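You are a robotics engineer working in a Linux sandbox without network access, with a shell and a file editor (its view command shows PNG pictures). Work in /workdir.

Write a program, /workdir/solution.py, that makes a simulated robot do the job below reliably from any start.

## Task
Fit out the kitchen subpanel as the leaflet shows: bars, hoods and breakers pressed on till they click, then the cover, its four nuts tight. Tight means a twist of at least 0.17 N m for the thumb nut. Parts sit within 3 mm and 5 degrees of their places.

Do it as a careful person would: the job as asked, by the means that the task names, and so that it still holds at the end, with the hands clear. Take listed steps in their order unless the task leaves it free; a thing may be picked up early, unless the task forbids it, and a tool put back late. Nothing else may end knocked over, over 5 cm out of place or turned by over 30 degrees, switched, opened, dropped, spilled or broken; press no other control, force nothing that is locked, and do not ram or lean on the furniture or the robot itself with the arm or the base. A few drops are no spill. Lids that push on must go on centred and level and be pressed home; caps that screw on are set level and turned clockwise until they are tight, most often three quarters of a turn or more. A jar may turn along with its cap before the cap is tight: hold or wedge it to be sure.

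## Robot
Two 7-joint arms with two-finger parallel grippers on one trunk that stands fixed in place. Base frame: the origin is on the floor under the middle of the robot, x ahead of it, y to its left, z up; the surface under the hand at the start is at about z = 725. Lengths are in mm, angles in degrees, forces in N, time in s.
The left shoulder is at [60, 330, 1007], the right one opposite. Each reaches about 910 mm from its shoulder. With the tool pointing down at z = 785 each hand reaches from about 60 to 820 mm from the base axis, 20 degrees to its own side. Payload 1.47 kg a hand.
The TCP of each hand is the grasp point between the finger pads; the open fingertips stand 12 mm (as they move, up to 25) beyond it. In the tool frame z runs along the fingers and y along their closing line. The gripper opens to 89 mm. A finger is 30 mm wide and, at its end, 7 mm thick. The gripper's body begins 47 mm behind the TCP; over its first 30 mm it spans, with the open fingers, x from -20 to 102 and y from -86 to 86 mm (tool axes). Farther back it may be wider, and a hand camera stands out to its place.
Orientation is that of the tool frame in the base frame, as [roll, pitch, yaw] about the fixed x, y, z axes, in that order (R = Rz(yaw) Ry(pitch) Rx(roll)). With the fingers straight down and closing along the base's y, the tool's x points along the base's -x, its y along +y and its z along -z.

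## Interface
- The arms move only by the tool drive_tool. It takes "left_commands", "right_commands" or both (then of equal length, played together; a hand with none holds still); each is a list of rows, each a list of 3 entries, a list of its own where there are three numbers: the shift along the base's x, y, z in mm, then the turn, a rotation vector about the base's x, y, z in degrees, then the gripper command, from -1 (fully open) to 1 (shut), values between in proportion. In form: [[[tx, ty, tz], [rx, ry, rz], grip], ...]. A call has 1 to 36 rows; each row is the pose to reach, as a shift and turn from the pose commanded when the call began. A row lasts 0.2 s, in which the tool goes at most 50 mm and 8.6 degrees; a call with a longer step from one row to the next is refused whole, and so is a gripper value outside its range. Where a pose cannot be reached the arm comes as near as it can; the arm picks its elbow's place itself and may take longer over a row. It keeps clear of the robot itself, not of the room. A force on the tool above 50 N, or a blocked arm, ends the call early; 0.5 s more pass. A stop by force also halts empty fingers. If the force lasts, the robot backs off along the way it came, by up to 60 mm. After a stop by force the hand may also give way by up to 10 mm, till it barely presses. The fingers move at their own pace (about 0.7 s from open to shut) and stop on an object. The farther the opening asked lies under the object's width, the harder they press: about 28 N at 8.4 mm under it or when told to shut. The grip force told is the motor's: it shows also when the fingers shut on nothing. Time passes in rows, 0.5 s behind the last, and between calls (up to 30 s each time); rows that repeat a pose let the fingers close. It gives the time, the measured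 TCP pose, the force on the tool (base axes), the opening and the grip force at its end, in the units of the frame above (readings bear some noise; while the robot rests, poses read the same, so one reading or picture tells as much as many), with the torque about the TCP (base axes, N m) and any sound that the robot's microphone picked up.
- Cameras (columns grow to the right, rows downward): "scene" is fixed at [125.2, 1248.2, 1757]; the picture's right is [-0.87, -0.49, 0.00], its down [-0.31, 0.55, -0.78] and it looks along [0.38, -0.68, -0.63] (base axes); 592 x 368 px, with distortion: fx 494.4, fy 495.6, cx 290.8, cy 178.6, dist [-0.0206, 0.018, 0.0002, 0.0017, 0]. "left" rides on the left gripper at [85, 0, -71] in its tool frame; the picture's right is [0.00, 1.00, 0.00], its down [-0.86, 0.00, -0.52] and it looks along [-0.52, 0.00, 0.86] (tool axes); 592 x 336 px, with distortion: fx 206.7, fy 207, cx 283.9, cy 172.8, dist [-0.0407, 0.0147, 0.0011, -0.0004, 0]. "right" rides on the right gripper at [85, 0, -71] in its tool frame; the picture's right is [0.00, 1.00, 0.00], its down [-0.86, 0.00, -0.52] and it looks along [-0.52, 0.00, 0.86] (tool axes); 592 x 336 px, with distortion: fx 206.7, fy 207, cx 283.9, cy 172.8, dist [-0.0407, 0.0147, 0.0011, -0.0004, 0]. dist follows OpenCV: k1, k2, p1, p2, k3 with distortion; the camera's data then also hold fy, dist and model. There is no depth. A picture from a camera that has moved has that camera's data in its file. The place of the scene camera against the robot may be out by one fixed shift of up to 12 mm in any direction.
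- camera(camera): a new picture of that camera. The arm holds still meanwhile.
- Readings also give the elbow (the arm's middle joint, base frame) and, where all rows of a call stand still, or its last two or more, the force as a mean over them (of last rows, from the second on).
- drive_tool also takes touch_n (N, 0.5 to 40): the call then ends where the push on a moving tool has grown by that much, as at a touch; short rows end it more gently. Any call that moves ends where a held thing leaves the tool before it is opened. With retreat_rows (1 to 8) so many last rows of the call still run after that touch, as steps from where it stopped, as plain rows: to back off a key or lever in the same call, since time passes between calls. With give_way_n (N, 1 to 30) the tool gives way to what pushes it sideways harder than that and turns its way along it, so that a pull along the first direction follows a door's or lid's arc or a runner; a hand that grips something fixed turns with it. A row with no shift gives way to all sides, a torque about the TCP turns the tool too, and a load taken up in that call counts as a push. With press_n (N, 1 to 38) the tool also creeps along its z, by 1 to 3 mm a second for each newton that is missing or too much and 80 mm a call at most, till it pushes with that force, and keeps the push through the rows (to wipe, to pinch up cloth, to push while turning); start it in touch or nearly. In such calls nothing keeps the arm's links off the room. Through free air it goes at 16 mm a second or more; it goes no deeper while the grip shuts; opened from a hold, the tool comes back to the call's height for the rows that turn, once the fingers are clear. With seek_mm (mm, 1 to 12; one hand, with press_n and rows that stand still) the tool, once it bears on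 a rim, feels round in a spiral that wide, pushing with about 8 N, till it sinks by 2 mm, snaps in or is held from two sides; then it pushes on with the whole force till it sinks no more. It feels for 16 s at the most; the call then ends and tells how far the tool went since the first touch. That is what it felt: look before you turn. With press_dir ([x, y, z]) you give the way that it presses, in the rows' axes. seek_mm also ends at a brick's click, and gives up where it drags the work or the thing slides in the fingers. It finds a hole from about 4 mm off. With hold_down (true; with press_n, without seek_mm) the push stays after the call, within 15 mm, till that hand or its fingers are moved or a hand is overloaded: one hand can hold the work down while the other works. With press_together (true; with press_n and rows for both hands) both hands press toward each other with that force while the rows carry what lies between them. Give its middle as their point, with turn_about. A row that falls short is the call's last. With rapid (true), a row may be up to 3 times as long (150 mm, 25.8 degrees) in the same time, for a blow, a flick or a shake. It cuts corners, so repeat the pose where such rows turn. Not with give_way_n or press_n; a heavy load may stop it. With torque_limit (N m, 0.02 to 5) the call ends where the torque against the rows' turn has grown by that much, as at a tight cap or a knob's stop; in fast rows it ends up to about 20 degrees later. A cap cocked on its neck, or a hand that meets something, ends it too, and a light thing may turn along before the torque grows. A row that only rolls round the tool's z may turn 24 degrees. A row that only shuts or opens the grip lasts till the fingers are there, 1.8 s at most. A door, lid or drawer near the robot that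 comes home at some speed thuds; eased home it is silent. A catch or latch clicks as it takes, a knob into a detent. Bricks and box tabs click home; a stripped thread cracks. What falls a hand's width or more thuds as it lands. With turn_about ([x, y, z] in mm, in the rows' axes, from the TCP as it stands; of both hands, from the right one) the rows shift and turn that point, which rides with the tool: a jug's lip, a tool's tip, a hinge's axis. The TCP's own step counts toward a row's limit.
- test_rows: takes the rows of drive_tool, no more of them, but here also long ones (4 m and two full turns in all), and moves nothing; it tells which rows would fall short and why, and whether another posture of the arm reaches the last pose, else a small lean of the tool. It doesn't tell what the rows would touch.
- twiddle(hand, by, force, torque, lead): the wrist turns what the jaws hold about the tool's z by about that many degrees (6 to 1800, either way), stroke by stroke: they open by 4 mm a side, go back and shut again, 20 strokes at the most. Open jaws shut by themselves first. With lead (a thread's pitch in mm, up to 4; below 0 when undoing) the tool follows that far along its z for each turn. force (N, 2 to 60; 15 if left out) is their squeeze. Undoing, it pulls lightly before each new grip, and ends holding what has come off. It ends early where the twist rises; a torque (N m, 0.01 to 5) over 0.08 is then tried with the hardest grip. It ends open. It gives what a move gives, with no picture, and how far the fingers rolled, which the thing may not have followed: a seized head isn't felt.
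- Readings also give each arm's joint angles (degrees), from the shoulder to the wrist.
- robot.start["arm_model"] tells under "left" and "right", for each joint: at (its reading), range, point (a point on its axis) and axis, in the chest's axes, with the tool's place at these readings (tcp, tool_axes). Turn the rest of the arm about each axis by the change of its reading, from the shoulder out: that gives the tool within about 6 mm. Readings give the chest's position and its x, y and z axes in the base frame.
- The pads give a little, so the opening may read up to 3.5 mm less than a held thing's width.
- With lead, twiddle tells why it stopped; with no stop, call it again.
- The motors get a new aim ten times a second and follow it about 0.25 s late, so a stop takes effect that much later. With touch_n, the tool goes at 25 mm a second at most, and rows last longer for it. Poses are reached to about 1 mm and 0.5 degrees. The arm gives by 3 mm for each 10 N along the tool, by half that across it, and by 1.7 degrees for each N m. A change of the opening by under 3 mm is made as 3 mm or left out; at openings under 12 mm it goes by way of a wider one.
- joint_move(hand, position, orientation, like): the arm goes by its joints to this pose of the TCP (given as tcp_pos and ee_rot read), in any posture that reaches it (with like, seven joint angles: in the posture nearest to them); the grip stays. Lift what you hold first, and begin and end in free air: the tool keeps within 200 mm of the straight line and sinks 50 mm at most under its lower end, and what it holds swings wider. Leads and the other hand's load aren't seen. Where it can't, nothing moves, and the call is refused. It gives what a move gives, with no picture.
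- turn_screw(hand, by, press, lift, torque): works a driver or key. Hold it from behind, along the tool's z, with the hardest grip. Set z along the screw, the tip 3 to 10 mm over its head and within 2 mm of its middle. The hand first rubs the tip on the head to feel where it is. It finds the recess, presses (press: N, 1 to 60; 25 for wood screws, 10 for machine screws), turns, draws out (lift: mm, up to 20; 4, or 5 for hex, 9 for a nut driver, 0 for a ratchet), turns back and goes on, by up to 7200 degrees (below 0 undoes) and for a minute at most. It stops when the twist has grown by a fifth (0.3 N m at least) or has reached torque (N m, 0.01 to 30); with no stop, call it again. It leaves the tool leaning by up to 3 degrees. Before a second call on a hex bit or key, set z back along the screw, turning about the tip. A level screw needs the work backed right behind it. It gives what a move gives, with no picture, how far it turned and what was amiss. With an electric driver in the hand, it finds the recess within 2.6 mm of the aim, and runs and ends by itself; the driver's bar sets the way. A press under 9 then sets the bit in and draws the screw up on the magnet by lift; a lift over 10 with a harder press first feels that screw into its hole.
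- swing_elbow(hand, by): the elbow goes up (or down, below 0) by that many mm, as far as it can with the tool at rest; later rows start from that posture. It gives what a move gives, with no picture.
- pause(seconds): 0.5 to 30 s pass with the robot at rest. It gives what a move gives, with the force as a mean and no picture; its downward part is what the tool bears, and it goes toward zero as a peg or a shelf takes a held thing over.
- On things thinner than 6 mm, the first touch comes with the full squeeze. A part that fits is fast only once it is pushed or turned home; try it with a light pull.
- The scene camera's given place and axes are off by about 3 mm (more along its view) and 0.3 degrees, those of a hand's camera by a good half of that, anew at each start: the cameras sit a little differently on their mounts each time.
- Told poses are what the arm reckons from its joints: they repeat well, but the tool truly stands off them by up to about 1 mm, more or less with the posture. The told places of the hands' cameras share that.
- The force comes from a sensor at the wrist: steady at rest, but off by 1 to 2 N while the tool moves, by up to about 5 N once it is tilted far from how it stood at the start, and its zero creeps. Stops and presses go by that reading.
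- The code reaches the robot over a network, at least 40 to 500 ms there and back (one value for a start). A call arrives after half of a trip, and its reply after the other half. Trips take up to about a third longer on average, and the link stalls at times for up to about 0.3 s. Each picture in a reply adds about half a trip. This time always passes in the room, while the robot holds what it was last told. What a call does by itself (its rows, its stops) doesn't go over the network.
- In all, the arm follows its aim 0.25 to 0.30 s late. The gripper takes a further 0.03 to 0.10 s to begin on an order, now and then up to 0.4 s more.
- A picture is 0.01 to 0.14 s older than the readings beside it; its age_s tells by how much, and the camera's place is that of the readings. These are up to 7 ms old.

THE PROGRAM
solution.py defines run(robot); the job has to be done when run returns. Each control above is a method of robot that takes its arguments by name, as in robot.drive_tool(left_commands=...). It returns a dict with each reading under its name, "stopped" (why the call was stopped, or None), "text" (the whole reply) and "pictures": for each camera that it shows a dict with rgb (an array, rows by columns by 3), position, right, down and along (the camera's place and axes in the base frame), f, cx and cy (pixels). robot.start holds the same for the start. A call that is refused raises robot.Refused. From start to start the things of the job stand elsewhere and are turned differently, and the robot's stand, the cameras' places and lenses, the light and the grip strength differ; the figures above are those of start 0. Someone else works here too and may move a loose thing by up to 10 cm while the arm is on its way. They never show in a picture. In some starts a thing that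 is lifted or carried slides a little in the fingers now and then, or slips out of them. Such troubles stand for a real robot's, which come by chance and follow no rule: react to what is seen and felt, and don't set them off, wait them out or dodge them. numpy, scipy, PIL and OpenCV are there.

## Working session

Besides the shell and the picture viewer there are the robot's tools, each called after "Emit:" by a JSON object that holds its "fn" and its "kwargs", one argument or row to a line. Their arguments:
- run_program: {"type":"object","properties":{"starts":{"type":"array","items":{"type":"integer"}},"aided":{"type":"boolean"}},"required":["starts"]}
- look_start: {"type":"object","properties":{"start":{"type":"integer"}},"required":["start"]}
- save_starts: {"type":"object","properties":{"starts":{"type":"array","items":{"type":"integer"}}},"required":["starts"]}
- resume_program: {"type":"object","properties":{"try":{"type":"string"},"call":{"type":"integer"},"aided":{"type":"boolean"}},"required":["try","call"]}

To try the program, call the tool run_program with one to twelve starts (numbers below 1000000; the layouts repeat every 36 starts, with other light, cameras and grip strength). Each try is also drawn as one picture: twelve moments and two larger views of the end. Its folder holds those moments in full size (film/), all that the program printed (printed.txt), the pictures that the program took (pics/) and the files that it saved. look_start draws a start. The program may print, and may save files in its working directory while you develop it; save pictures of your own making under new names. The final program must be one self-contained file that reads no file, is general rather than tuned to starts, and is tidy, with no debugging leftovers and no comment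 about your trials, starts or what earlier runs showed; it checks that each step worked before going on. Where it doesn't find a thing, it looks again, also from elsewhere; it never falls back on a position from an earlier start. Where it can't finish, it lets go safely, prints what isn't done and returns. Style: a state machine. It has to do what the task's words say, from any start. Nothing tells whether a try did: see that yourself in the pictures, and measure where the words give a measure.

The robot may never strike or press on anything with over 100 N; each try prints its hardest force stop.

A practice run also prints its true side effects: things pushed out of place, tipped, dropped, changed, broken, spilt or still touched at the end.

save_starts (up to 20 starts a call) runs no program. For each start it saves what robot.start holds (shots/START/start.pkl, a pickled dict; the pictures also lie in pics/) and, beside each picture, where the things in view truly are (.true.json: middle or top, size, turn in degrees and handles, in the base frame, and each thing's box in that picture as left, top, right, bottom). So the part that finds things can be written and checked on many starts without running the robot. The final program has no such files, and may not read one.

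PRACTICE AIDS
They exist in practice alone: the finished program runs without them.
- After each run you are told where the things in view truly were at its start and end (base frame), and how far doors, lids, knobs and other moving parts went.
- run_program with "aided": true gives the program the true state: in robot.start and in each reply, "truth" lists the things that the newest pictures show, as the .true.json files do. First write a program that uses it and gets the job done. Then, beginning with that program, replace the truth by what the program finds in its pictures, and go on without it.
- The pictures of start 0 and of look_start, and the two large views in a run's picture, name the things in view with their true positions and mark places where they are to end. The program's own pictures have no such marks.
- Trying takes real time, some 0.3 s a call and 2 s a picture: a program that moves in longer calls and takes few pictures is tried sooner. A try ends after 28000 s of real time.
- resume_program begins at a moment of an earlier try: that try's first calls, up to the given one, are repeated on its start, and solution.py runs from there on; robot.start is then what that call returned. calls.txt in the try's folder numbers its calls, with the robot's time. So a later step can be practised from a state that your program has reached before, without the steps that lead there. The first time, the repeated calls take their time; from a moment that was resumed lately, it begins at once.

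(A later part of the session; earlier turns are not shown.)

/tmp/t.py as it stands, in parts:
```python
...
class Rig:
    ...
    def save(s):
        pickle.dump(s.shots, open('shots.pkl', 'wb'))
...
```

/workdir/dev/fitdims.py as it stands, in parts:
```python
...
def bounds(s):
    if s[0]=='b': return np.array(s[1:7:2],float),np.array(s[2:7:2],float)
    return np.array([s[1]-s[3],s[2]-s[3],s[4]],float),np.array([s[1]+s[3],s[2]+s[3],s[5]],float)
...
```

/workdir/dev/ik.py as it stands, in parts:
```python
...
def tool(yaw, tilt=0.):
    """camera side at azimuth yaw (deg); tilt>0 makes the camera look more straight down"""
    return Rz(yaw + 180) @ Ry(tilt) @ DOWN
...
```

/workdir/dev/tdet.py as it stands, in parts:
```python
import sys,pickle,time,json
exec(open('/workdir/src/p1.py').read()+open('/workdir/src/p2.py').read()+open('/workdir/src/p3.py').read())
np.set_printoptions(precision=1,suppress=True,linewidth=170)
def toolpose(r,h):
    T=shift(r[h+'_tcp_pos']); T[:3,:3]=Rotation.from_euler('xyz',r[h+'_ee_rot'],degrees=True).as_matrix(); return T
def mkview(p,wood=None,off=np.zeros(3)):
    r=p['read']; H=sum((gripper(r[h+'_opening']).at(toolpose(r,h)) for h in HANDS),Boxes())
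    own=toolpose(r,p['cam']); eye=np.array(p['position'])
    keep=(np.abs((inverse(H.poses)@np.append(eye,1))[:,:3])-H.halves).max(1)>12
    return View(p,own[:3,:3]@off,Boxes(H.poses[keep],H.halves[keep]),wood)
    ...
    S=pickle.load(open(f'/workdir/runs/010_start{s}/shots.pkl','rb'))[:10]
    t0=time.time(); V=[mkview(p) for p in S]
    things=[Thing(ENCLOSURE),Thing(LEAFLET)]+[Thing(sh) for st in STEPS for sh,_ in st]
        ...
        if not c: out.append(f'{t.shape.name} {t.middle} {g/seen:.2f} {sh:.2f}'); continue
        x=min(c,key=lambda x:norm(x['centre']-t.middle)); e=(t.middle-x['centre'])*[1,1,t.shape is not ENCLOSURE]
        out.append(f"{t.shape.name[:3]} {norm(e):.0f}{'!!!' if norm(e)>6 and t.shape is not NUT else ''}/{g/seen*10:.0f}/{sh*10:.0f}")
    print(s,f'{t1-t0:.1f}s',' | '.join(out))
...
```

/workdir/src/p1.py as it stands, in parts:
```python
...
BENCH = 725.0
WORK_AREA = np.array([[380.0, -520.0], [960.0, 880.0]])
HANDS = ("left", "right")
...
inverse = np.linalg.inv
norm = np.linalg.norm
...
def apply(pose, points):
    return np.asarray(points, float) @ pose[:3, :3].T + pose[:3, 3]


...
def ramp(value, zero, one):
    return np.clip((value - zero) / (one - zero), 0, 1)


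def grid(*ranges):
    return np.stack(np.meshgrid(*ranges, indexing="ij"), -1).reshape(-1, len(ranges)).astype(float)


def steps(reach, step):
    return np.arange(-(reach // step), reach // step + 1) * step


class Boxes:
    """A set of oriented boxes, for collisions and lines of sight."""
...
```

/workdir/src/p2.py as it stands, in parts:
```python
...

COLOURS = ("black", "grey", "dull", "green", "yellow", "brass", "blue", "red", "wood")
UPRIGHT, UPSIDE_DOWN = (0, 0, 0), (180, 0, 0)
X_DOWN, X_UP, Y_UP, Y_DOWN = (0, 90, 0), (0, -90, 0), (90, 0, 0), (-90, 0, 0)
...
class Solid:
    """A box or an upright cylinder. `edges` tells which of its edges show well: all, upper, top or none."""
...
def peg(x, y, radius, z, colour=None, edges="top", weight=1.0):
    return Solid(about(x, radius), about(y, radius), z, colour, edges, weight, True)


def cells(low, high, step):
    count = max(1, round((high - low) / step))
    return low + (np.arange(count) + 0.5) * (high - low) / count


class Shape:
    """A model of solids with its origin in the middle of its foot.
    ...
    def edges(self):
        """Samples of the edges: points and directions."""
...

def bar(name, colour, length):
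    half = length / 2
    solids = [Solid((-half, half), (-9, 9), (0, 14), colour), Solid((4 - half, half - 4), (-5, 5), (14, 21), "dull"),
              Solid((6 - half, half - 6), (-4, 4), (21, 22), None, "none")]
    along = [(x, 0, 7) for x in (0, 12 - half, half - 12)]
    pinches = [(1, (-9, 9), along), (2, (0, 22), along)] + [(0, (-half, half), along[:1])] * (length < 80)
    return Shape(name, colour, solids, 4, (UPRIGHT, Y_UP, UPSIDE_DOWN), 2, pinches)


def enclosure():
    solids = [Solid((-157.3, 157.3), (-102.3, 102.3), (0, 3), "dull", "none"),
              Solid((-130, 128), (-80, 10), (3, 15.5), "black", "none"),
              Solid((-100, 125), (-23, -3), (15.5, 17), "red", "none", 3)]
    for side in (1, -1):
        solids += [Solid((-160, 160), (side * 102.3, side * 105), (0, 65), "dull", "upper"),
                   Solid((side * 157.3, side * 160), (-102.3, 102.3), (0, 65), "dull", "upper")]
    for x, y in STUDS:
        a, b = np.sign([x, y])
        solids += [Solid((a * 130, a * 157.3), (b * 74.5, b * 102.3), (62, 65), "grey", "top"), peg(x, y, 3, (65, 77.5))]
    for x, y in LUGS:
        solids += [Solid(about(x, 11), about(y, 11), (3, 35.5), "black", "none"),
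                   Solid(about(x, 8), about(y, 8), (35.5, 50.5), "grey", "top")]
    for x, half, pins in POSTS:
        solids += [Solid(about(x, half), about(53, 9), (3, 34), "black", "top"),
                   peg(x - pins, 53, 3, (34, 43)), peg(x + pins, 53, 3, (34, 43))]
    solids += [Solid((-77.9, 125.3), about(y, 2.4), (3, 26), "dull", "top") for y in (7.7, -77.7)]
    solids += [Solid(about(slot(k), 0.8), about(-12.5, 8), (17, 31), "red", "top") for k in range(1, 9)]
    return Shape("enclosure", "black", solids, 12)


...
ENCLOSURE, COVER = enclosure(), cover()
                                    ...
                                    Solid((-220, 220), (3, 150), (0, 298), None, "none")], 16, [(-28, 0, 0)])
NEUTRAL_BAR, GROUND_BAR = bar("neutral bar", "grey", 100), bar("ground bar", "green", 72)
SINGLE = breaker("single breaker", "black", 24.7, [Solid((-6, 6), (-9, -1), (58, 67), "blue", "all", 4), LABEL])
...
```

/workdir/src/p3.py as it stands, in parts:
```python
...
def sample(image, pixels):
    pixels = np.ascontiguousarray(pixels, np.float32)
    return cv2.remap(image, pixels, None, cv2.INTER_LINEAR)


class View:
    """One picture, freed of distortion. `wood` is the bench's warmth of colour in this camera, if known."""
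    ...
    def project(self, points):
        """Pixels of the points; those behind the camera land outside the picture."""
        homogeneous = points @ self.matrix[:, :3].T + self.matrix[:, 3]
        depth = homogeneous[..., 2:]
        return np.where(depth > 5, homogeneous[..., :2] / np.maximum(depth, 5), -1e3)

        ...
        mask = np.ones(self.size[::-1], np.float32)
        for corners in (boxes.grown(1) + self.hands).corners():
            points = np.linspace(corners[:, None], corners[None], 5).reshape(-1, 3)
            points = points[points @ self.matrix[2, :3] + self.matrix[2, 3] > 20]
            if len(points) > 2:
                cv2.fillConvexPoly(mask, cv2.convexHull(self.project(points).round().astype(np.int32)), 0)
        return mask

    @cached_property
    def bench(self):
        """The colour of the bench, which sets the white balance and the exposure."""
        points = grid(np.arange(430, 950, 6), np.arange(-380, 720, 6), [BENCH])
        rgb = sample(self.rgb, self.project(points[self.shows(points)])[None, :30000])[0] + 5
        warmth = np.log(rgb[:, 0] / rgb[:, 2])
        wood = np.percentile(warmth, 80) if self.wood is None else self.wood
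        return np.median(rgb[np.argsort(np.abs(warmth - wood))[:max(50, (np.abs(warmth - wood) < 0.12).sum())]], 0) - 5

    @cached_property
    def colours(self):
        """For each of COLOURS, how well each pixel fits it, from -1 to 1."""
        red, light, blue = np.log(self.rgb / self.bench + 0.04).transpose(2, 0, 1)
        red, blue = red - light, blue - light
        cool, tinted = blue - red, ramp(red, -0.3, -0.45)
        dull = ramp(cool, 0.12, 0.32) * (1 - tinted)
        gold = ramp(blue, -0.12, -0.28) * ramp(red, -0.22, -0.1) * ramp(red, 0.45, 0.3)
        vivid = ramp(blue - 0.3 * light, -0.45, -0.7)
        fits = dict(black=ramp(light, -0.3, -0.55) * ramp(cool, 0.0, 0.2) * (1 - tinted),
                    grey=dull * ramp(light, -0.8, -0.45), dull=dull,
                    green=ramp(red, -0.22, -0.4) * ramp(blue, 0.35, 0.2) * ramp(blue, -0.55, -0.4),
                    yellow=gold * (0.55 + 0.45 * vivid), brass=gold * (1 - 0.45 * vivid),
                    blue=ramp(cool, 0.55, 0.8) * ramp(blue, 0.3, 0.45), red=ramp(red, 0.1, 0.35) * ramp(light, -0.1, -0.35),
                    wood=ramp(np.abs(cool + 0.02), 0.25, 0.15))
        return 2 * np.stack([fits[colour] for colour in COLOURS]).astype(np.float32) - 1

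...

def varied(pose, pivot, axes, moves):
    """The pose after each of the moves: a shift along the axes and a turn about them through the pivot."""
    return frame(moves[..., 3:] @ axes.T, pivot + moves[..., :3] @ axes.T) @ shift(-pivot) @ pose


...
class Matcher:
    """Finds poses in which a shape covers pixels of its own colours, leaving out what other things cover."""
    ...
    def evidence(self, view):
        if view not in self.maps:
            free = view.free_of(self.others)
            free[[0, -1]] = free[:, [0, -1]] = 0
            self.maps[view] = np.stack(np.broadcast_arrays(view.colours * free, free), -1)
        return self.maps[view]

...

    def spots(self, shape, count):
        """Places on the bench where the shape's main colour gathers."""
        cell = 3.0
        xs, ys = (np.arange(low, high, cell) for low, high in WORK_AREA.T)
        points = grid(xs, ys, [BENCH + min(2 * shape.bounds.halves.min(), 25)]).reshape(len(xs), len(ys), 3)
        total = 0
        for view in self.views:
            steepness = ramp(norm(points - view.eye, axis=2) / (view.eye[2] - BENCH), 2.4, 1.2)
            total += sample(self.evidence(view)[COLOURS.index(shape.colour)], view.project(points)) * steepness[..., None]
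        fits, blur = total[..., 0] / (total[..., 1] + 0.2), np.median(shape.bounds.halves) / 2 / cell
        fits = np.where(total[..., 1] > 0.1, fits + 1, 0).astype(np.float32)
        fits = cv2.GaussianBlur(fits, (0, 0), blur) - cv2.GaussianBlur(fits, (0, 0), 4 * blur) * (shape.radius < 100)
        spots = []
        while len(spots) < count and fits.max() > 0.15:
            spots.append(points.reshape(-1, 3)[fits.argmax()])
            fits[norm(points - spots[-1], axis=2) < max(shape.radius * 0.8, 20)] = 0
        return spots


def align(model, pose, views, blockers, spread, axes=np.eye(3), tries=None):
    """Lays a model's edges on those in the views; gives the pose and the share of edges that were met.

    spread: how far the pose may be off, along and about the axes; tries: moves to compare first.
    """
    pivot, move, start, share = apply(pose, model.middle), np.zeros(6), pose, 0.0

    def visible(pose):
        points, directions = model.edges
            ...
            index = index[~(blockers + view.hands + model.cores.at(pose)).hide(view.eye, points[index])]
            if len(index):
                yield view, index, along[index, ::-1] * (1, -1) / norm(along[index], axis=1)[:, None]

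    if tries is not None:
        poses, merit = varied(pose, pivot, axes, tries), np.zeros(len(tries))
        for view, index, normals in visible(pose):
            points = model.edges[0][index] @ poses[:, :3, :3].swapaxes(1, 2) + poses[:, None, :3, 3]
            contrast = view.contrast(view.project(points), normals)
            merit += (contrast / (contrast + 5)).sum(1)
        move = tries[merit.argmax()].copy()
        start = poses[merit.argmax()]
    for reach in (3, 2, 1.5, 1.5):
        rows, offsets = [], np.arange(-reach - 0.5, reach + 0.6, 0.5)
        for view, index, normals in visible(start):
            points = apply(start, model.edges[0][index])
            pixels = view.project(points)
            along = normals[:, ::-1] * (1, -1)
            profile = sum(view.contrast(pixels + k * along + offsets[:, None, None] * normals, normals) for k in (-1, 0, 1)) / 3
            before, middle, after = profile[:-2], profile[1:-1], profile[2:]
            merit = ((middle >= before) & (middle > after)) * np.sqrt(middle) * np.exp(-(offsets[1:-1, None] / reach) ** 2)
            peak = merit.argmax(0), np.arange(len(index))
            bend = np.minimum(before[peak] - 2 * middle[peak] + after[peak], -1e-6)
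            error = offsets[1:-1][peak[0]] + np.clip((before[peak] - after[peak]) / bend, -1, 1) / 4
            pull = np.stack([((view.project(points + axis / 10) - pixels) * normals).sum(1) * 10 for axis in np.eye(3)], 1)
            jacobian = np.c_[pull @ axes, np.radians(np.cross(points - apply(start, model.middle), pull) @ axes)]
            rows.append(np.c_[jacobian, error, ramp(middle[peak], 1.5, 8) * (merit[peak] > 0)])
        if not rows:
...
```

View /workdir/v/a.png

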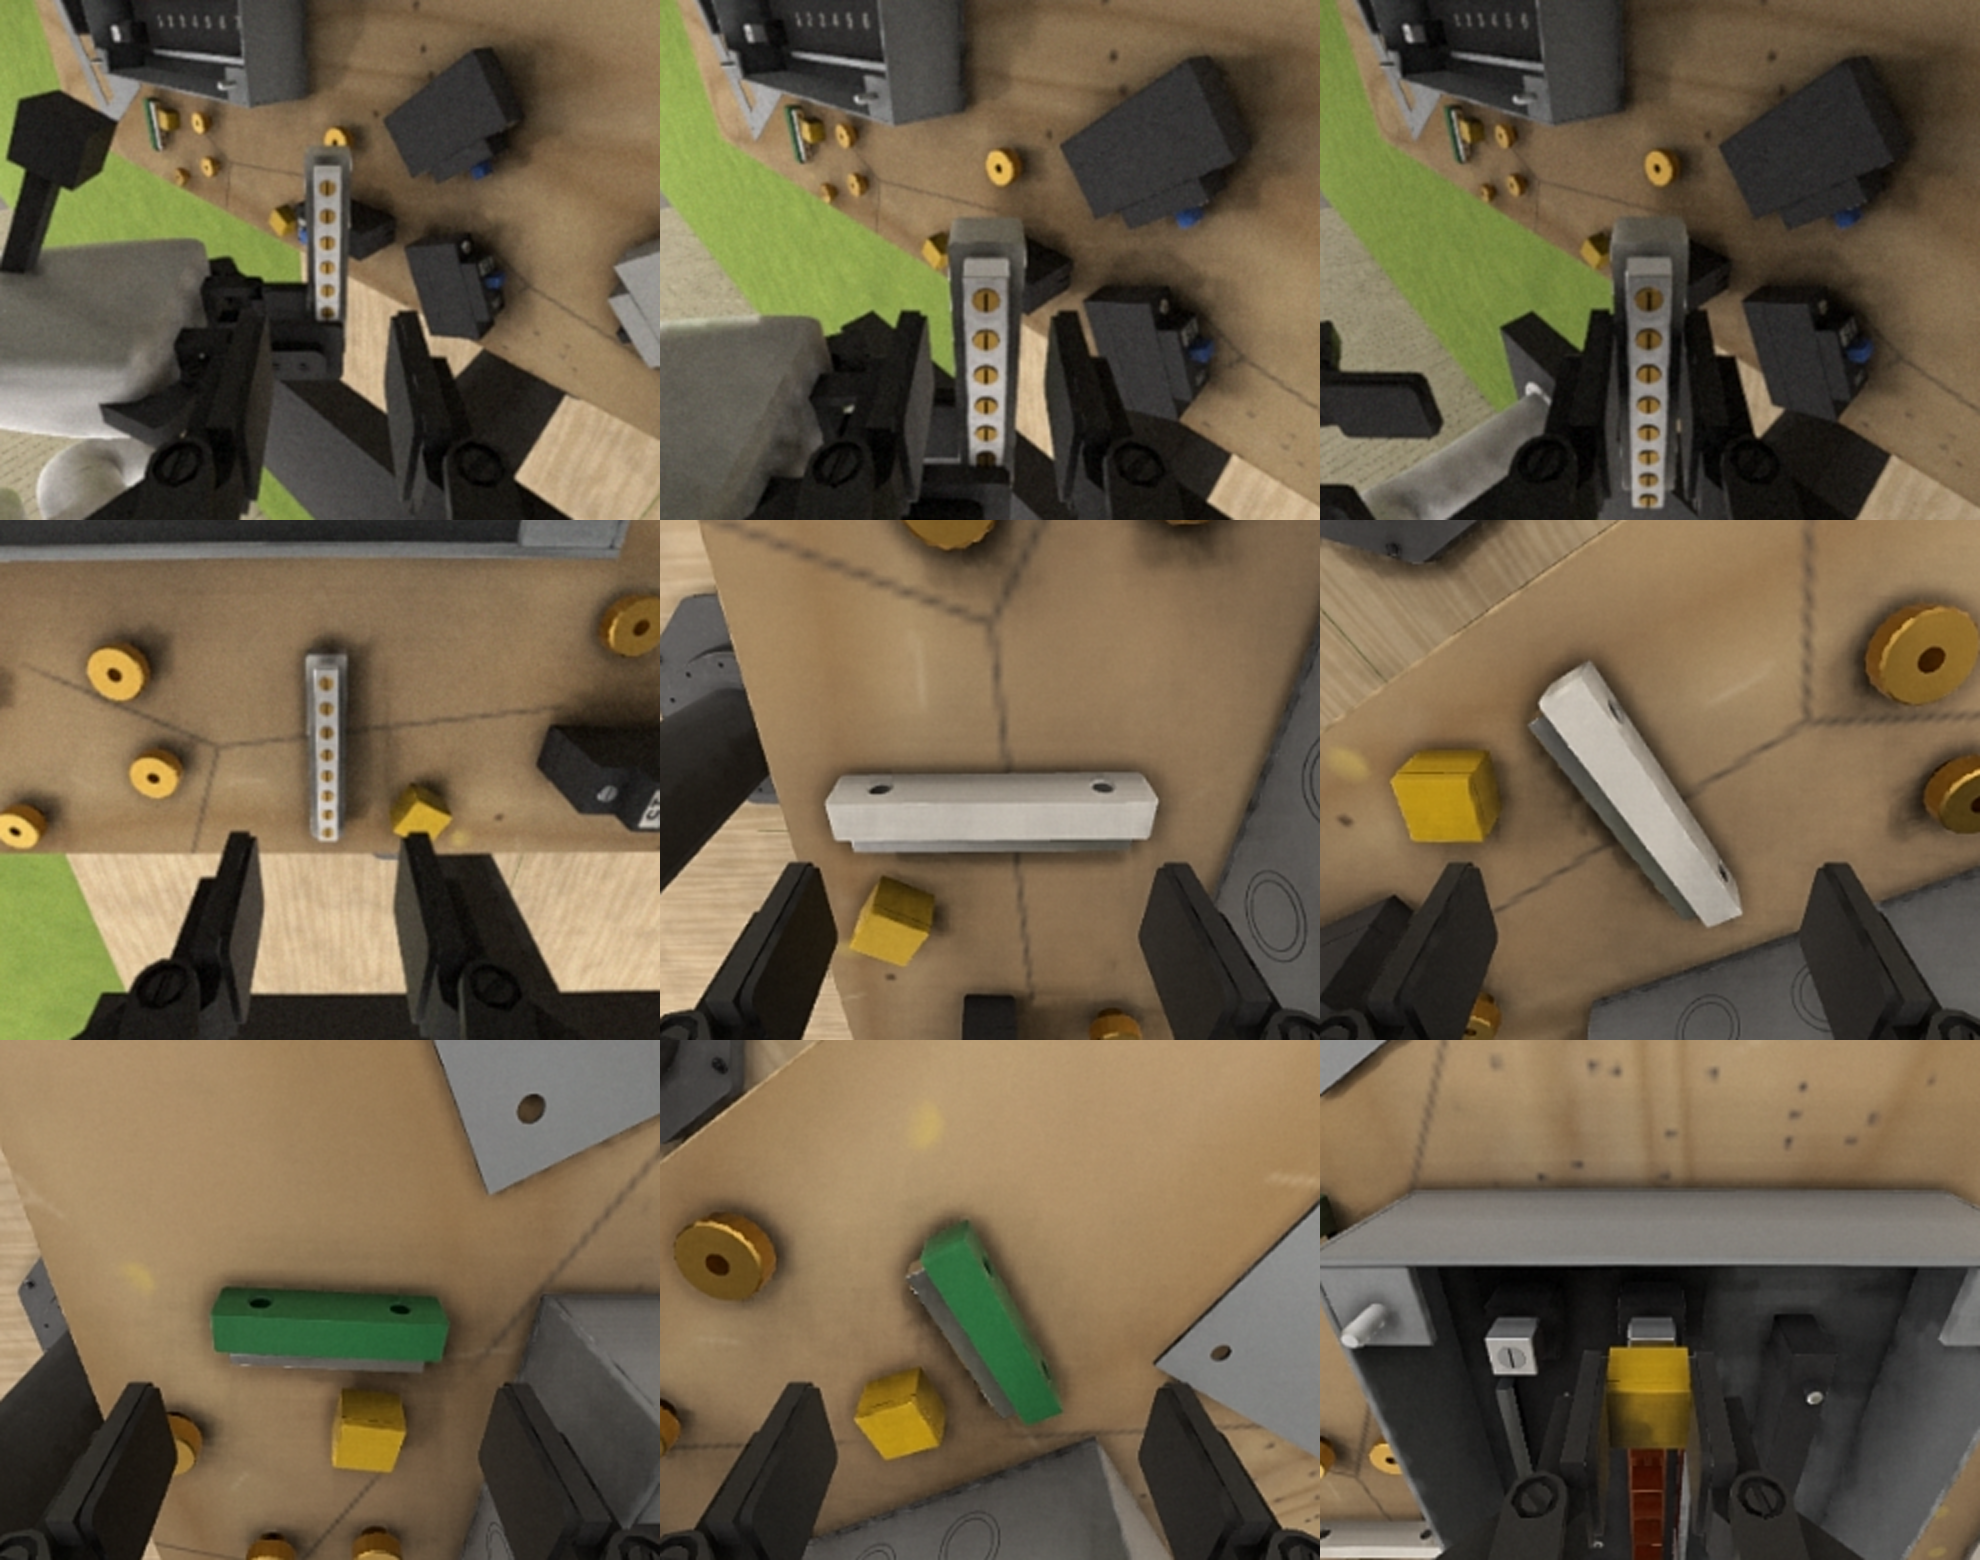

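```bash
cd /workdir; cat > dev/fing.py <<'E'
import sys
sys.argv=sys.argv[:1]
exec(open('/workdir/dev/tdet.py').read().split("if __name__")[0])
# mean picture of the open fingers in a common pinhole camera
K=np.array([[620.,0,888],[0,620,0],[0,0,1]]); ims=[]
for s in range(12):
    S=pickle.load(open(f'/workdir/runs/010_start{s}/shots.pkl','rb'))[:10]
    for h in HANDS:
        a=[]
        for p in S:
            if p['cam']!=h: continue
            lens=np.array([[p['f'],0,p['cx']],[0,p['fy'],p['cy']],[0,0,1]])
            m=cv2.initUndistortRectifyMap(lens,np.array(p['dist']),None,K,(1776,500),cv2.CV_32FC1)
            a.append(cv2.remap(p['rgb'].astype(np.float32),*m,cv2.INTER_CUBIC))
            T=toolpose(p['read'],h); 
        ims.append(np.percentile(a,70,axis=0))
        if s<2: print(inverse(T)@np.append(p['position'],1) if p['cam']==h else '', )
ims=np.array(ims); np.save('/tmp/fing.npy',ims.mean(3).astype(np.float32))
f=lambda x:(255*(np.clip(x,0,255)/255)**.6).astype(np.uint8)[...,::-1]
cv2.imwrite('/workdir/v/a.png',np.vstack([f(ims[0]),f(ims[5]),f(ims.mean(0))]))
for p in S[:1]+S[-1:]:
    T=toolpose(p['read'],p['cam']); np.set_printoptions(precision=4); print(inverse(T)@np.append(p['position'],1),[T[:3,:3].T@p[k] for k in ('right','down','along')])
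E
python3 dev/fing.py
```

```text
[ 84.3   0.3 -71.5   1. ]

[ 84.8   0.4 -71.    1. ]

[ 85.5675   1.5238 -70.9216   1.    ] [array([-0.0012,  1.    ,  0.0014]), array([-0.8551, -0.0003, -0.5184]), array([-0.5184, -0.0018,  0.8551])]
[ 84.9287   1.4534 -70.8829   1.    ] [array([0.    , 1.    , 0.0004]), array([-0.8561,  0.0002, -0.5169]), array([-0.5169, -0.0003,  0.856 ])]
```

View /workdir/v/a.png

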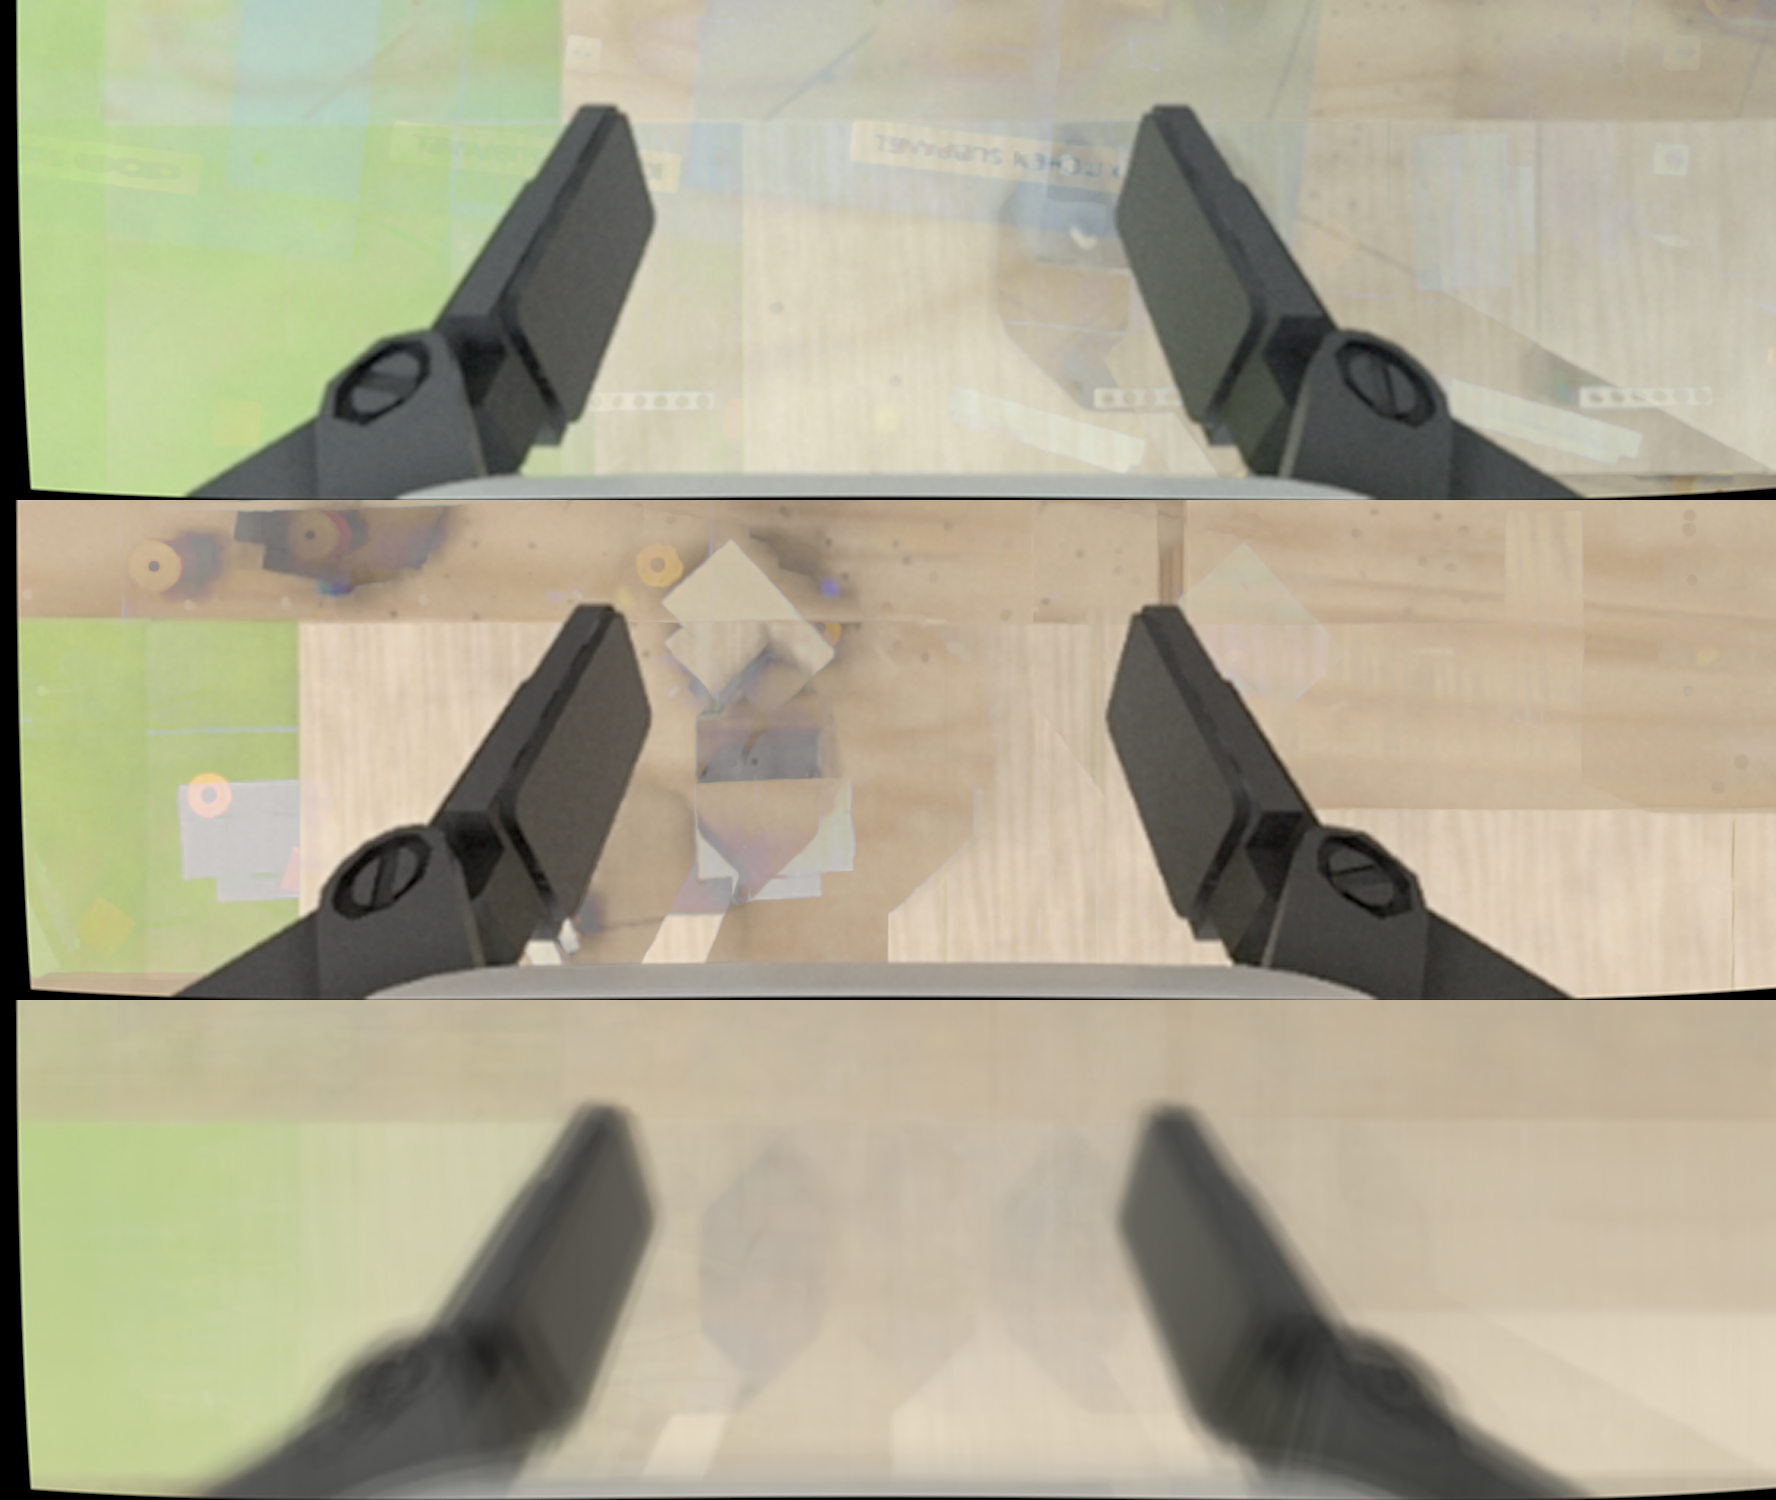

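```bash
cd /workdir; python3 - <<'E'
s=open('src/p3.py').read()
old=s[s.index("    @cached_property\n    def slopes"):s.index("def varied(")]
new='''    @cached_property
    def slopes(self):
        """The structure tensor of the picture, and a gain that evens out dark and light."""
        dx, dy = (cv2.Sobel(self.rgb, cv2.CV_32F, *order) / 8 for order in ((1, 0), (0, 1)))
        gain = 7 / np.sqrt(cv2.GaussianBlur(self.rgb.mean(2), (0, 0), 2) + 12)
        return np.stack([(dx * dx).sum(2), 2 * (dx * dy).sum(2), (dy * dy).sum(2), gain], -1)

    def contrast(self, pixels, normals):
        """Strength of the picture's edges across the normals at pixels[..., n, :], and the gain there."""
        xx, xy, yy, gain = np.moveaxis(sample(self.slopes, pixels), -1, 0)
        x, y = normals.T.astype(np.float32)
        return np.sqrt(np.maximum(xx * x * x + xy * x * y + yy * y * y, 0)), gain


'''
s=s.replace(old,new)
s=s.replace("contrast = view.contrast(view.project(points), normals)\n","contrast = np.multiply(*view.contrast(view.project(points), normals))\n")
s=s.replace("""            profile = sum(view.contrast(pixels + k * along + offsets[:, None, None] * normals, normals) for k in (-1, 0, 1)) / 3
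""","""            across = pixels + offsets[:, None, None] * normals
            profile, gain = np.mean([view.contrast(across + k * along, normals) for k in (-1, 0, 1)], 0)
            profile *= gain.mean(0)
""")
open('src/p3.py','w').write(s)
E
cat > dev/fing2.py <<'E'
exec(open('/workdir/dev/tdet.py').read().split("if __name__")[0])
from scipy.optimize import least_squares
np.set_printoptions(precision=2)
SEG=np.array([[(15,46.3,12.1),(15,50.3,12.1)],[(10,44.4,10.6),(-10,44.4,10.6)],[(-14,44.4,6),(-14,44.4,-20)],[(15,51.9,10),(15,51.9,1)],[(15,53,-4),(15,53,-19)]],float)
FREE=[(0,0,1),(0,0,1),(1,0,0),(0,1,0),(0,1,0)]
def pts(seg):
    P=[];D=[];I=[]
    for k,(a,b) in enumerate(seg):
        for sg in (1,-1):
            t=np.linspace(0,1,8)[:,None]; P.append((a+(b-a)*t)*(1,sg,1)); D.append(np.tile((b-a)*(1,sg,1)/norm(b-a),(8,1))); I+=[k]*8
    return np.concatenate(P),np.concatenate(D),np.array(I)
class F: middle=np.zeros(3); cores=Boxes()
cams=[]
for s in range(12):
    S=pickle.load(open(f'/workdir/runs/010_start{s}/shots.pkl','rb'))[:10]
    for h in HANDS: cams.append([(View(p,np.zeros(3),Boxes()),toolpose(p['read'],h)) for p in S if p['cam']==h][:4])
for it in range(4):
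    F.edges=pts(SEG)[:2]; I=pts(SEG)[2]; offs=[];res=[];sc=[]
    for c in cams:
        o=[]
        for v,T in c:
            P,sh=align(F,T,[v],Boxes(),[2,2,2,.01,.01,.01],T[:3,:3],grid(steps(3,1.),steps(3,1.),steps(3,1.),[0],[0],[0]))
            o.append((inverse(T)@P)[:3,3])
        sc.append(np.std(o,0)); o=np.median(o,0); offs.append(o); r=[]
        for v,T in c:
            Q=apply(T,F.edges[0]+o); al=v.project(Q+F.edges[1]@T[:3,:3].T)-v.project(Q); n=al[:,::-1]*(1,-1)/norm(al,axis=1)[:,None]
            ts=np.arange(-3,3.01,.1); px=v.project(Q); pr=v.contrast(px+ts[:,None,None]*n,n)[0]
            pr=cv2.GaussianBlur(pr,(1,0),sigmaX=0,sigmaY=3) if 0 else __import__('scipy.ndimage').ndimage.gaussian_filter1d(pr,4,axis=0)
            e=ts[pr.argmax(0)]; pull=((v.project(Q+np.array(FREE)[I]*np.where(np.array(FREE)[I][:,1:2]>0,np.sign(F.edges[0][:,1:2]),1)@T[:3,:3].T*.1)-px)*n).sum(1)*10
            r.append(e/pull)
        res.append(np.median(r,0))
    offs=np.array(offs); res=np.array(res); print('mean',offs.mean(0),'sd',offs.std(0),'scatter',np.mean(sc,0),'res sd',res.std(0).reshape(5,16).mean(1))
    m=np.median(res,0).reshape(5,2,8).mean(1)
    for k in range(5):
        a,b=np.polyfit(np.linspace(0,1,8),m[k],1); 
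        if k==0: b+=a/2;a=0
        SEG[k,0]+=np.array(FREE[k])*b; SEG[k,1]+=np.array(FREE[k])*(a+b)
    SEG+=offs.mean(0)*(1,0,1)
    print(SEG.reshape(5,6))
told=np.array([(inverse(c[0][1])@np.append(c[0][0].eye,1))[:3] for c in cams])
print('told',told.mean(0),told.std(0),'true',(told-offs).mean(0),(told-offs).std(0))
print(np.c_[told-told.mean(0),-offs])
pickle.dump(-offs,open('/tmp/offs.pkl','wb'))
E
python3 dev/fing2.py
```

```text
mean [-0.05 -0.2  -1.39] sd [1.16 1.35 1.63] scatter [0.19 0.18 0.35] res sd [0.45 0.51 0.34 0.18 0.14]
[[ 14.95  46.3   10.37  14.95  50.3   10.37]
 [  9.95  44.4   10.18 -10.05  44.4   10.18]
 [-14.29  44.4    4.61 -14.3   44.4  -21.39]
 [ 14.95  52.07   8.61  14.95  52.12  -0.39]
 [ 14.95  52.65  -5.39  14.95  53.16 -20.39]]
mean [ 0.03 -0.23 -0.09] sd [1.23 1.39 1.9 ] scatter [0.2  0.18 0.18] res sd [0.22 0.25 0.27 0.13 0.16]
[[ 14.98  46.3   10.22  14.98  50.3   10.22]
 [  9.98  44.4   10.12 -10.02  44.4   10.13]
 [-14.26  44.4    4.52 -14.28  44.4  -21.48]
 [ 14.98  52.07   8.52  14.98  52.11  -0.48]
 [ 14.98  52.6   -5.48  14.98  53.16 -20.48]]
mean [ 0.03 -0.23 -0.  ] sd [1.23 1.39 1.9 ] scatter [0.2  0.18 0.18] res sd [0.22 0.24 0.27 0.13 0.16]
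[[ 15.01  46.3   10.19  15.01  50.3   10.19]
 [ 10.01  44.4   10.13  -9.99  44.4   10.14]
 [-14.25  44.4    4.51 -14.28  44.4  -21.49]
 [ 15.01  52.05   8.51  15.01  52.09  -0.49]
 [ 15.01  52.58  -5.49  15.01  53.13 -20.49]]
mean [ 0.03 -0.23 -0.01] sd [1.23 1.39 1.9 ] scatter [0.2  0.18 0.18] res sd [0.21 0.25 0.27 0.13 0.16]
[[ 15.04  46.3   10.16  15.04  50.3   10.16]
 [ 10.04  44.4   10.13  -9.96  44.4   10.14]
 [-14.26  44.4    4.51 -14.28  44.4  -21.49]
 [ 15.04  52.02   8.51  15.04  52.07  -0.49]
 [ 15.04  52.56  -5.49  15.04  53.11 -20.49]]
told [ 85.15   0.19 -71.02] [0.48 0.75 0.32] true [ 85.12   0.42 -71.02] [1.18 1.28 1.8 ]
[[-0.73 -0.25 -0.21  0.68  0.5   0.14]
 [-0.9  -0.12 -0.85  1.72 -2.36  0.75]
 [-0.17  0.72  0.06 -1.26 -0.86  1.67]
 [-0.22 -0.05 -0.44 -1.41  1.32  0.87]
 [ 0.48 -1.63  0.33 -4.14  0.8   3.27]
 [ 0.98 -1.05  0.28 -0.28  2.73 -1.39]
 [-0.08  0.46  0.07  0.11  3.15 -1.54]
 [-0.08  0.16 -0.43 -0.24  0.71  3.67]
 [-0.21 -1.1  -0.04  0.    1.29 -1.21]
 [ 0.21 -0.81 -0.22  0.26 -0.59 -0.78]
 [-0.52  0.04  0.04  0.78  2.01 -2.28]
 [-0.77 -0.4  -0.26 -0.84 -0.07  0.76]
 [-0.22  0.71  0.14  0.9  -1.85 -1.06]
 [ 0.05  0.6  -0.37 -0.48 -1.5   1.05]
 [-0.48  0.31  0.07  1.52 -1.05 -1.39]
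 [ 0.13 -0.22 -0.23  1.13  0.31  1.84]
 [-0.08 -0.95  0.11  0.26  2.14  0.13]
 [-0.08 -0.95  0.15 -0.95  0.44  1.7 ]
 [ 0.77  0.74  0.7  -0.79 -0.49 -2.74]
 [ 0.77  0.73  0.16 -0.09  0.59  3.05]
 [ 0.13  0.41  0.25  0.22  0.55 -3.19]
 [ 0.3   0.87  0.46 -0.49 -0.94 -0.88]
 [ 0.28  0.48  0.13  1.86 -1.21 -2.75]
 [ 0.41  1.33  0.1   0.87 -0.08  0.48]]
```

```bash
cd /workdir; python3 - <<'E'
s=open('src/p2.py').read()
s=s.replace('''COLOURS = ("black", "grey", "dull",''','''COLOURS = ("black", "grey", "dull", "metal",''')
old=s[s.index("def bar("):s.index("def enclosure(")]
new='''def bar(name, colour, length, screws):
    half = length / 2
    solids = [Solid((-half, half), (-9, 9), (0, 14), colour), Solid((4 - half, half - 4), (-5, 5), (14, 21), "metal")]
    solids += [peg(x, 0, 2.9, (21, 22)) for x in cells(6 - half, half - 6, (length - 12) / screws)]
    along = [(x, 0, 7) for x in (0, 12 - half, half - 12)]
    pinches = [(1, (-9, 9), along), (2, (0, 22), along)] + [(0, (-half, half), along[:1])] * (length < 80)
    return Shape(name, colour, solids, 4, (UPRIGHT, Y_UP, UPSIDE_DOWN), 2, pinches)


'''
s=s.replace(old,new).replace('"grey", 100), bar("ground bar", "green", 72)','"grey", 100, 8), bar("ground bar", "green", 72, 5)')
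open('src/p2.py','w').write(s)
s=open('src/p3.py').read()
s=s.replace("grey=dull * ramp(light, -0.8, -0.45), dull=dull,","grey=dull * ramp(light, -0.8, -0.45), dull=dull, metal=np.maximum(dull, ramp(light, 0.05, 0.25)),")
old=s[s.index("    def spots("):s.index("def align(")]
new='''    def plan_view(self, colour, height):
        """A map of the work area, seen from above: how much of each cell at that height has the colour."""
        total = 0
        for view in self.views:
            points = CELLS + height * Z
            steepness = ramp(norm(points - view.eye, axis=2) / (view.eye[2] - BENCH), 2.4, 1.2)
            total += sample(self.evidence(view)[COLOURS.index(colour)], view.project(points)) * steepness[..., None]
        return total.sum(2) / (2 * total[..., 1] + 0.2)

    @cached_property
    def on_bench(self):
        wood = self.plan_view("wood", 0) > 0.5
        return np.outer(wood.mean(1) > 0.05, wood.mean(0) > 0.08)

    def spots(self, shape, count):
        """Places on the bench where the shape's main colour gathers."""
        fits = self.plan_view(shape.colour, min(2 * shape.bounds.halves.min(), 25)) * self.on_bench
        blur = np.median(shape.bounds.halves) / 2 / CELL
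        fits = cv2.GaussianBlur(fits, (0, 0), blur) - cv2.GaussianBlur(fits, (0, 0), 4 * blur) * (shape.radius < 100)
        spots = []
        while len(spots) < count and fits.max() > 0.05:
            spots.append(CELLS.reshape(-1, 3)[fits.argmax()])
            fits[norm(CELLS - spots[-1], axis=2) < max(shape.radius * 0.8, 20)] = 0
        return spots


'''
s=s.replace(old,new)
s=s.replace("LYING = ","""CELL = 3.0
CELLS = np.stack(np.meshgrid(*[np.arange(*span, CELL) for span in WORK_AREA.T], BENCH, indexing="ij"), -1)[:, :, 0]
LYING = """)
s+='''class OpenFingers:
    """The outline of the open fingers in the tool frame, which shows where a hand's camera truly sits."""

    LINES = np.array([[(15, 46.3, 10.15), (15, 50.3, 10.15)], [(10, 44.4, 10.15), (-10, 44.4, 10.15)],
                      [(-14.27, 44.4, 4.5), (-14.27, 44.4, -21.5)], [(15, 52.05, 8.5), (15, 52.05, -0.5)],
                      [(15, 52.56, -5.5), (15, 53.11, -20.5)]])
    LINES = np.concatenate([LINES, LINES * (1, -1, 1)])
    WAYS = LINES[:, 1] - LINES[:, 0]
    edges = np.linspace(LINES[:, 0], LINES[:, 1], 8).reshape(-1, 3), np.tile(WAYS / norm(WAYS, axis=1)[:, None], (8, 1))
    middle, cores = np.zeros(3), Boxes()

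    @classmethod
    def camera_offset(cls, picture, tool):
        tries = grid(steps(5, 1), steps(4, 1), steps(5, 1), [0], [0], [0])
        view = View(picture, np.zeros(3), Boxes())
        pose, _ = align(cls, tool, [view], Boxes(), (3, 3, 3, 0.01, 0.01, 0.01), tool[:3, :3], tries)
        return (inverse(pose) @ tool)[:3, 3]


'''
open('src/p3.py','w').write(s)
s=open('dev/tdet.py').read()
s=s.replace("t0=time.time(); V=[mkview(p) for p in S]","t0=time.time(); off=offsets(S); V=[mkview(p,None,off[p['cam']]) for p in S]")
s=s.replace("NAMES=","def offsets(S): return {h:np.median([OpenFingers.camera_offset(p,toolpose(p['read'],h)) for p in S if p['cam']==h],0) for h in HANDS}\nNAMES=",1)
s=s.replace("norm(e):.0f}","norm(e):.1f}").replace("norm(e)>6","norm(e)>4")
s=s.replace("e=(t.middle-x['centre'])*[1,1,t.shape is not ENCLOSURE]","e=(t.middle-x['centre'])*[1,1,t.shape is not ENCLOSURE]; open('/tmp/errs.txt','a').write(json.dumps([s,t.shape.name,*t.middle,*e])+'\\n')")
open('dev/tdet.py','w').write(s)
E
rm -f /tmp/errs.txt; export OMP_NUM_THREADS=1 OPENBLAS_NUM_THREADS=1; (python3 dev/tdet.py 0 1 2 3 4 5 > /tmp/a.txt 2>&1 &  python3 dev/tdet.py 6 7 8 9 10 11 > /tmp/b.txt 2>&1; wait); cat /tmp/a.txt /tmp/b.txt
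cat > dev/errs.py <<'E'
import json,numpy as np
np.set_printoptions(precision=2,suppress=True)
R=[json.loads(l) for l in open('/tmp/errs.txt')]
for n in dict.fromkeys(r[1] for r in R):
    e=np.array([r[5:] for r in R if r[1]==n]); e=e[np.linalg.norm(e,axis=1)<8]; print(n,len(e),e.mean(0),e.std(0))
E
python3 dev/errs.py
```

```text
0 7.6s enc 1.1/9/6 | leaflet [930.5 199.1 857.3] 0.85 0.40 | neu 4.2!!!/8/5 | gro 1.8/4/5 | hoo 1.2/8/7 | hoo 1.6/8/8 | dou 1.1/9/8 | gro 0.6/8/8 | gro 1.6/8/7 | sin 0.9/9/9 | sin 0.8/9/7 | sin 0.8/9/7 | sin 1.2/9/8 | cov 1.9/10/9 | nut 288.3/9/6 | nut 1.8/8/6 | nut 1.8/8/7 | nut 1.7/8/7
1 7.3s enc 0.4/9/6 | leaflet [942.7 402.3 857.1] 0.84 0.40 | neu 2.8/8/4 | gro 2.8/9/8 | hoo 1.2/8/7 | hoo 3.0/8/7 | dou 2.5/8/5 | gro 2.5/8/6 | gro 2.8/7/5 | sin 2.1/9/7 | sin 2.1/8/5 | sin 1.7/9/7 | sin 2.6/8/6 | cov 3.2/9/8 | nut 2.1/8/6 | nut 78.3/8/5 | nut 4.4/8/5 | nut 2.8/7/5
2 7.0s enc 0.6/9/6 | leaflet [929.1 166.8 857.5] 0.81 0.31 | neu 0.4/9/6 | gro 1.1/8/7 | hoo 1.1/8/8 | hoo 1.0/8/8 | dou 1.3/9/8 | gro 1.1/9/8 | gro 1.6/8/7 | sin 1.0/9/8 | sin 2.1/9/8 | sin 1.5/9/8 | sin 1.0/9/8 | cov 1.5/10/9 | nut 1.1/8/7 | nut 172.9/8/6 | nut 1.2/8/7 | nut 0.5/9/6
3 7.6s enc 0.9/9/7 | leaflet [927.6 176.2 859.1] 0.86 0.83 | neu 0.5/9/7 | gro 1.4/8/7 | hoo 1.0/9/8 | hoo 1.3/8/8 | dou 1.0/9/8 | gro 0.8/8/8 | gro 1.1/8/7 | sin 0.4/9/8 | sin 1.3/9/8 | sin 1.3/9/8 | sin 0.3/9/8 | cov 518.6!!!/8/4 | nut 2.0/8/7 | nut 78.3/8/7 | nut 0.7/8/7 | nut 1.3/8/7
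4 7.8s enc 0.8/9/7 | leaflet [910.1 942.4 857.3] 0.93 0.84 | neu 0.7/4/6 | gro 1.1/8/7 | hoo 1.3/8/8 | hoo 1.2/8/8 | dou 1.4/9/8 | gro 1.7/8/7 | gro 0.8/7/8 | sin 0.7/9/7 | sin 1.1/9/8 | sin 0.9/9/8 | sin 1.6/9/7 | cov 482.2!!!/8/4 | nut 58.9/8/7 | nut 1.0/8/7 | nut 1.5/8/6 | nut 1.5/8/7
5 7.9s enc 0.1/9/6 | leaflet [932.2 180.9 857.4] 0.89 0.37 | neu 1.4/9/4 | gro 1.1/8/6 | hoo 0.7/9/9 | hoo 0.4/7/7 | dou 1.2/8/6 | gro 1.8/8/7 | gro 2.1/9/6 | sin 1.2/9/7 | sin 0.5/9/8 | sin 0.7/9/7 | sin 1.1/9/7 | cov 1.1/10/9 | nut 0.7/8/7 | nut 147.5/8/7 | nut 0.9/8/7 | nut 1.1/8/6
6 8.1s enc 0.5/9/7 | MISSING leaflet | neu 0.7/9/6 | gro 1.3/7/7 | hoo 0.6/9/8 | hoo 1.8/9/9 | dou 0.6/9/8 | gro 1.0/9/7 | gro 0.8/8/8 | sin 0.6/9/8 | sin 0.5/9/7 | sin 1.1/9/8 | sin 0.8/9/8 | cov 409.8!!!/9/3 | nut 50.3/8/7 | nut 1.5/9/7 | nut 1.2/8/6 | nut 1.2/8/7
7 8.6s enc 0.8/9/7 | leaflet [930.4 347.3 856.9] 0.88 0.38 | neu 2.0/9/8 | gro 1.9/8/8 | hoo 2.4/8/9 | hoo 0.9/8/9 | dou 1.4/8/8 | gro 2.8/7/7 | gro 2.4/9/7 | sin 2.6/9/9 | sin 3.1/9/8 | sin 2.6/9/8 | sin 1.7/8/7 | cov 0.4/9/9 | nut 1.2/8/7 | nut 1.8/8/6 | nut 2.2/8/6 | nut 127.3/8/6
8 7.0s enc 0.4/9/7 | leaflet [932.9 214.9 857.7] 0.89 0.78 | neu 1.1/9/6 | gro 0.9/7/7 | hoo 0.8/8/7 | hoo 0.7/8/8 | dou 0.3/9/7 | gro 0.8/8/7 | gro 951.1!!!/9/4 | sin 0.7/9/8 | sin 0.9/8/8 | sin 0.3/8/8 | sin 1.1/8/7 | cov 1.3/10/9 | nut 1.2/8/6 | nut 1.3/8/7 | nut 0.9/8/6 | nut 251.9/8/6
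9 7.1s enc 1.0/9/6 | leaflet [926.4 939.4 857.2] 0.93 0.86 | neu 378.1!!!/9/4 | MISSING ground bar | hoo 0.7/8/8 | hoo 1.0/8/7 | dou 1.2/9/8 | gro 205.0!!!/10/3 | gro 1.3/8/7 | sin 0.7/9/8 | sin 0.7/9/8 | sin 1.5/9/8 | sin 1.4/9/8 | cov 1.6/10/9 | nut 161.4/9/6 | nut 1.1/8/7 | nut 1.3/8/6 | nut 2.1/7/6
10 7.4s enc 0.4/9/5 | leaflet [920.3 178.4 858.2] 0.89 0.73 | neu 3.2/9/4 | gro 1.0/8/8 | hoo 1.2/8/8 | hoo 1.8/8/7 | dou 2.1/9/7 | gro 1.8/9/6 | gro 880.5!!!/9/4 | sin 1.5/9/7 | sin 1.5/9/7 | sin 0.7/9/6 | sin 1.7/9/7 | cov 1.4/10/9 | nut 1.4/8/6 | nut 50.1/8/5 | nut 1.1/8/5 | nut 1.1/8/7
11 8.7s enc 1.0/9/6 | MISSING leaflet | MISSING neutral bar | MISSING ground bar | hoo 1.0/8/7 | hoo 1.3/7/8 | dou 0.7/9/8 | gro 0.1/8/7 | gro 0.3/8/7 | sin 0.2/9/8 | sin 1.1/9/7 | sin 0.7/9/6 | sin 0.5/9/8 | cov 405.5!!!/8/3 | nut 1.3/8/6 | nut 247.8/9/6 | nut 1.1/8/7 | nut 1.3/8/7
enclosure 12 [0.04 0.35 0.  ] [0.5  0.41 0.  ]
neutral bar 10 [0.61 0.39 0.61] [0.84 1.38 0.96]
ground bar 10 [-0.09  0.93 -0.05] [0.58 0.88 0.59]
hood 24 [0.11 0.83 0.2 ] [0.55 0.75 0.48]
double breaker 12 [0.12 0.36 0.  ] [0.54 0.84 0.84]
ground fault breaker 21 [0.1  0.75 0.66] [0.76 0.56 0.84]
single breaker 48 [-0.    0.49  0.5 ] [0.41 0.89 0.64]
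cover 8 [0.05 0.96 1.03] [0.35 0.74 0.59]
nut 36 [-0.07  0.98 -0.32] [0.54 0.91 0.64]
```

```bash
cd /workdir; cat > /tmp/t.py <<'E'
exec(open('/workdir/dev/tdet.py').read().split("if __name__")[0])
rows=[]
for s in (4,9,11):
    S=pickle.load(open(f'/workdir/runs/010_start{s}/shots.pkl','rb'))[:10]; off=offsets(S); V=[mkview(p,None,off[p['cam']]) for p in S]
    m=Matcher(V,Boxes())
    ims=[m.plan_view(c,h) for c,h in (('wood',0),('grey',10),('green',18))]+[m.on_bench*1.]
    rows.append(np.hstack([x[::-1,::-1] for x in ims]))
cv2.imwrite('/workdir/v/a.png',(np.vstack(rows)*255).clip(0,255).astype(np.uint8))
E
python3 /tmp/t.py
```

```text
(no output)
```

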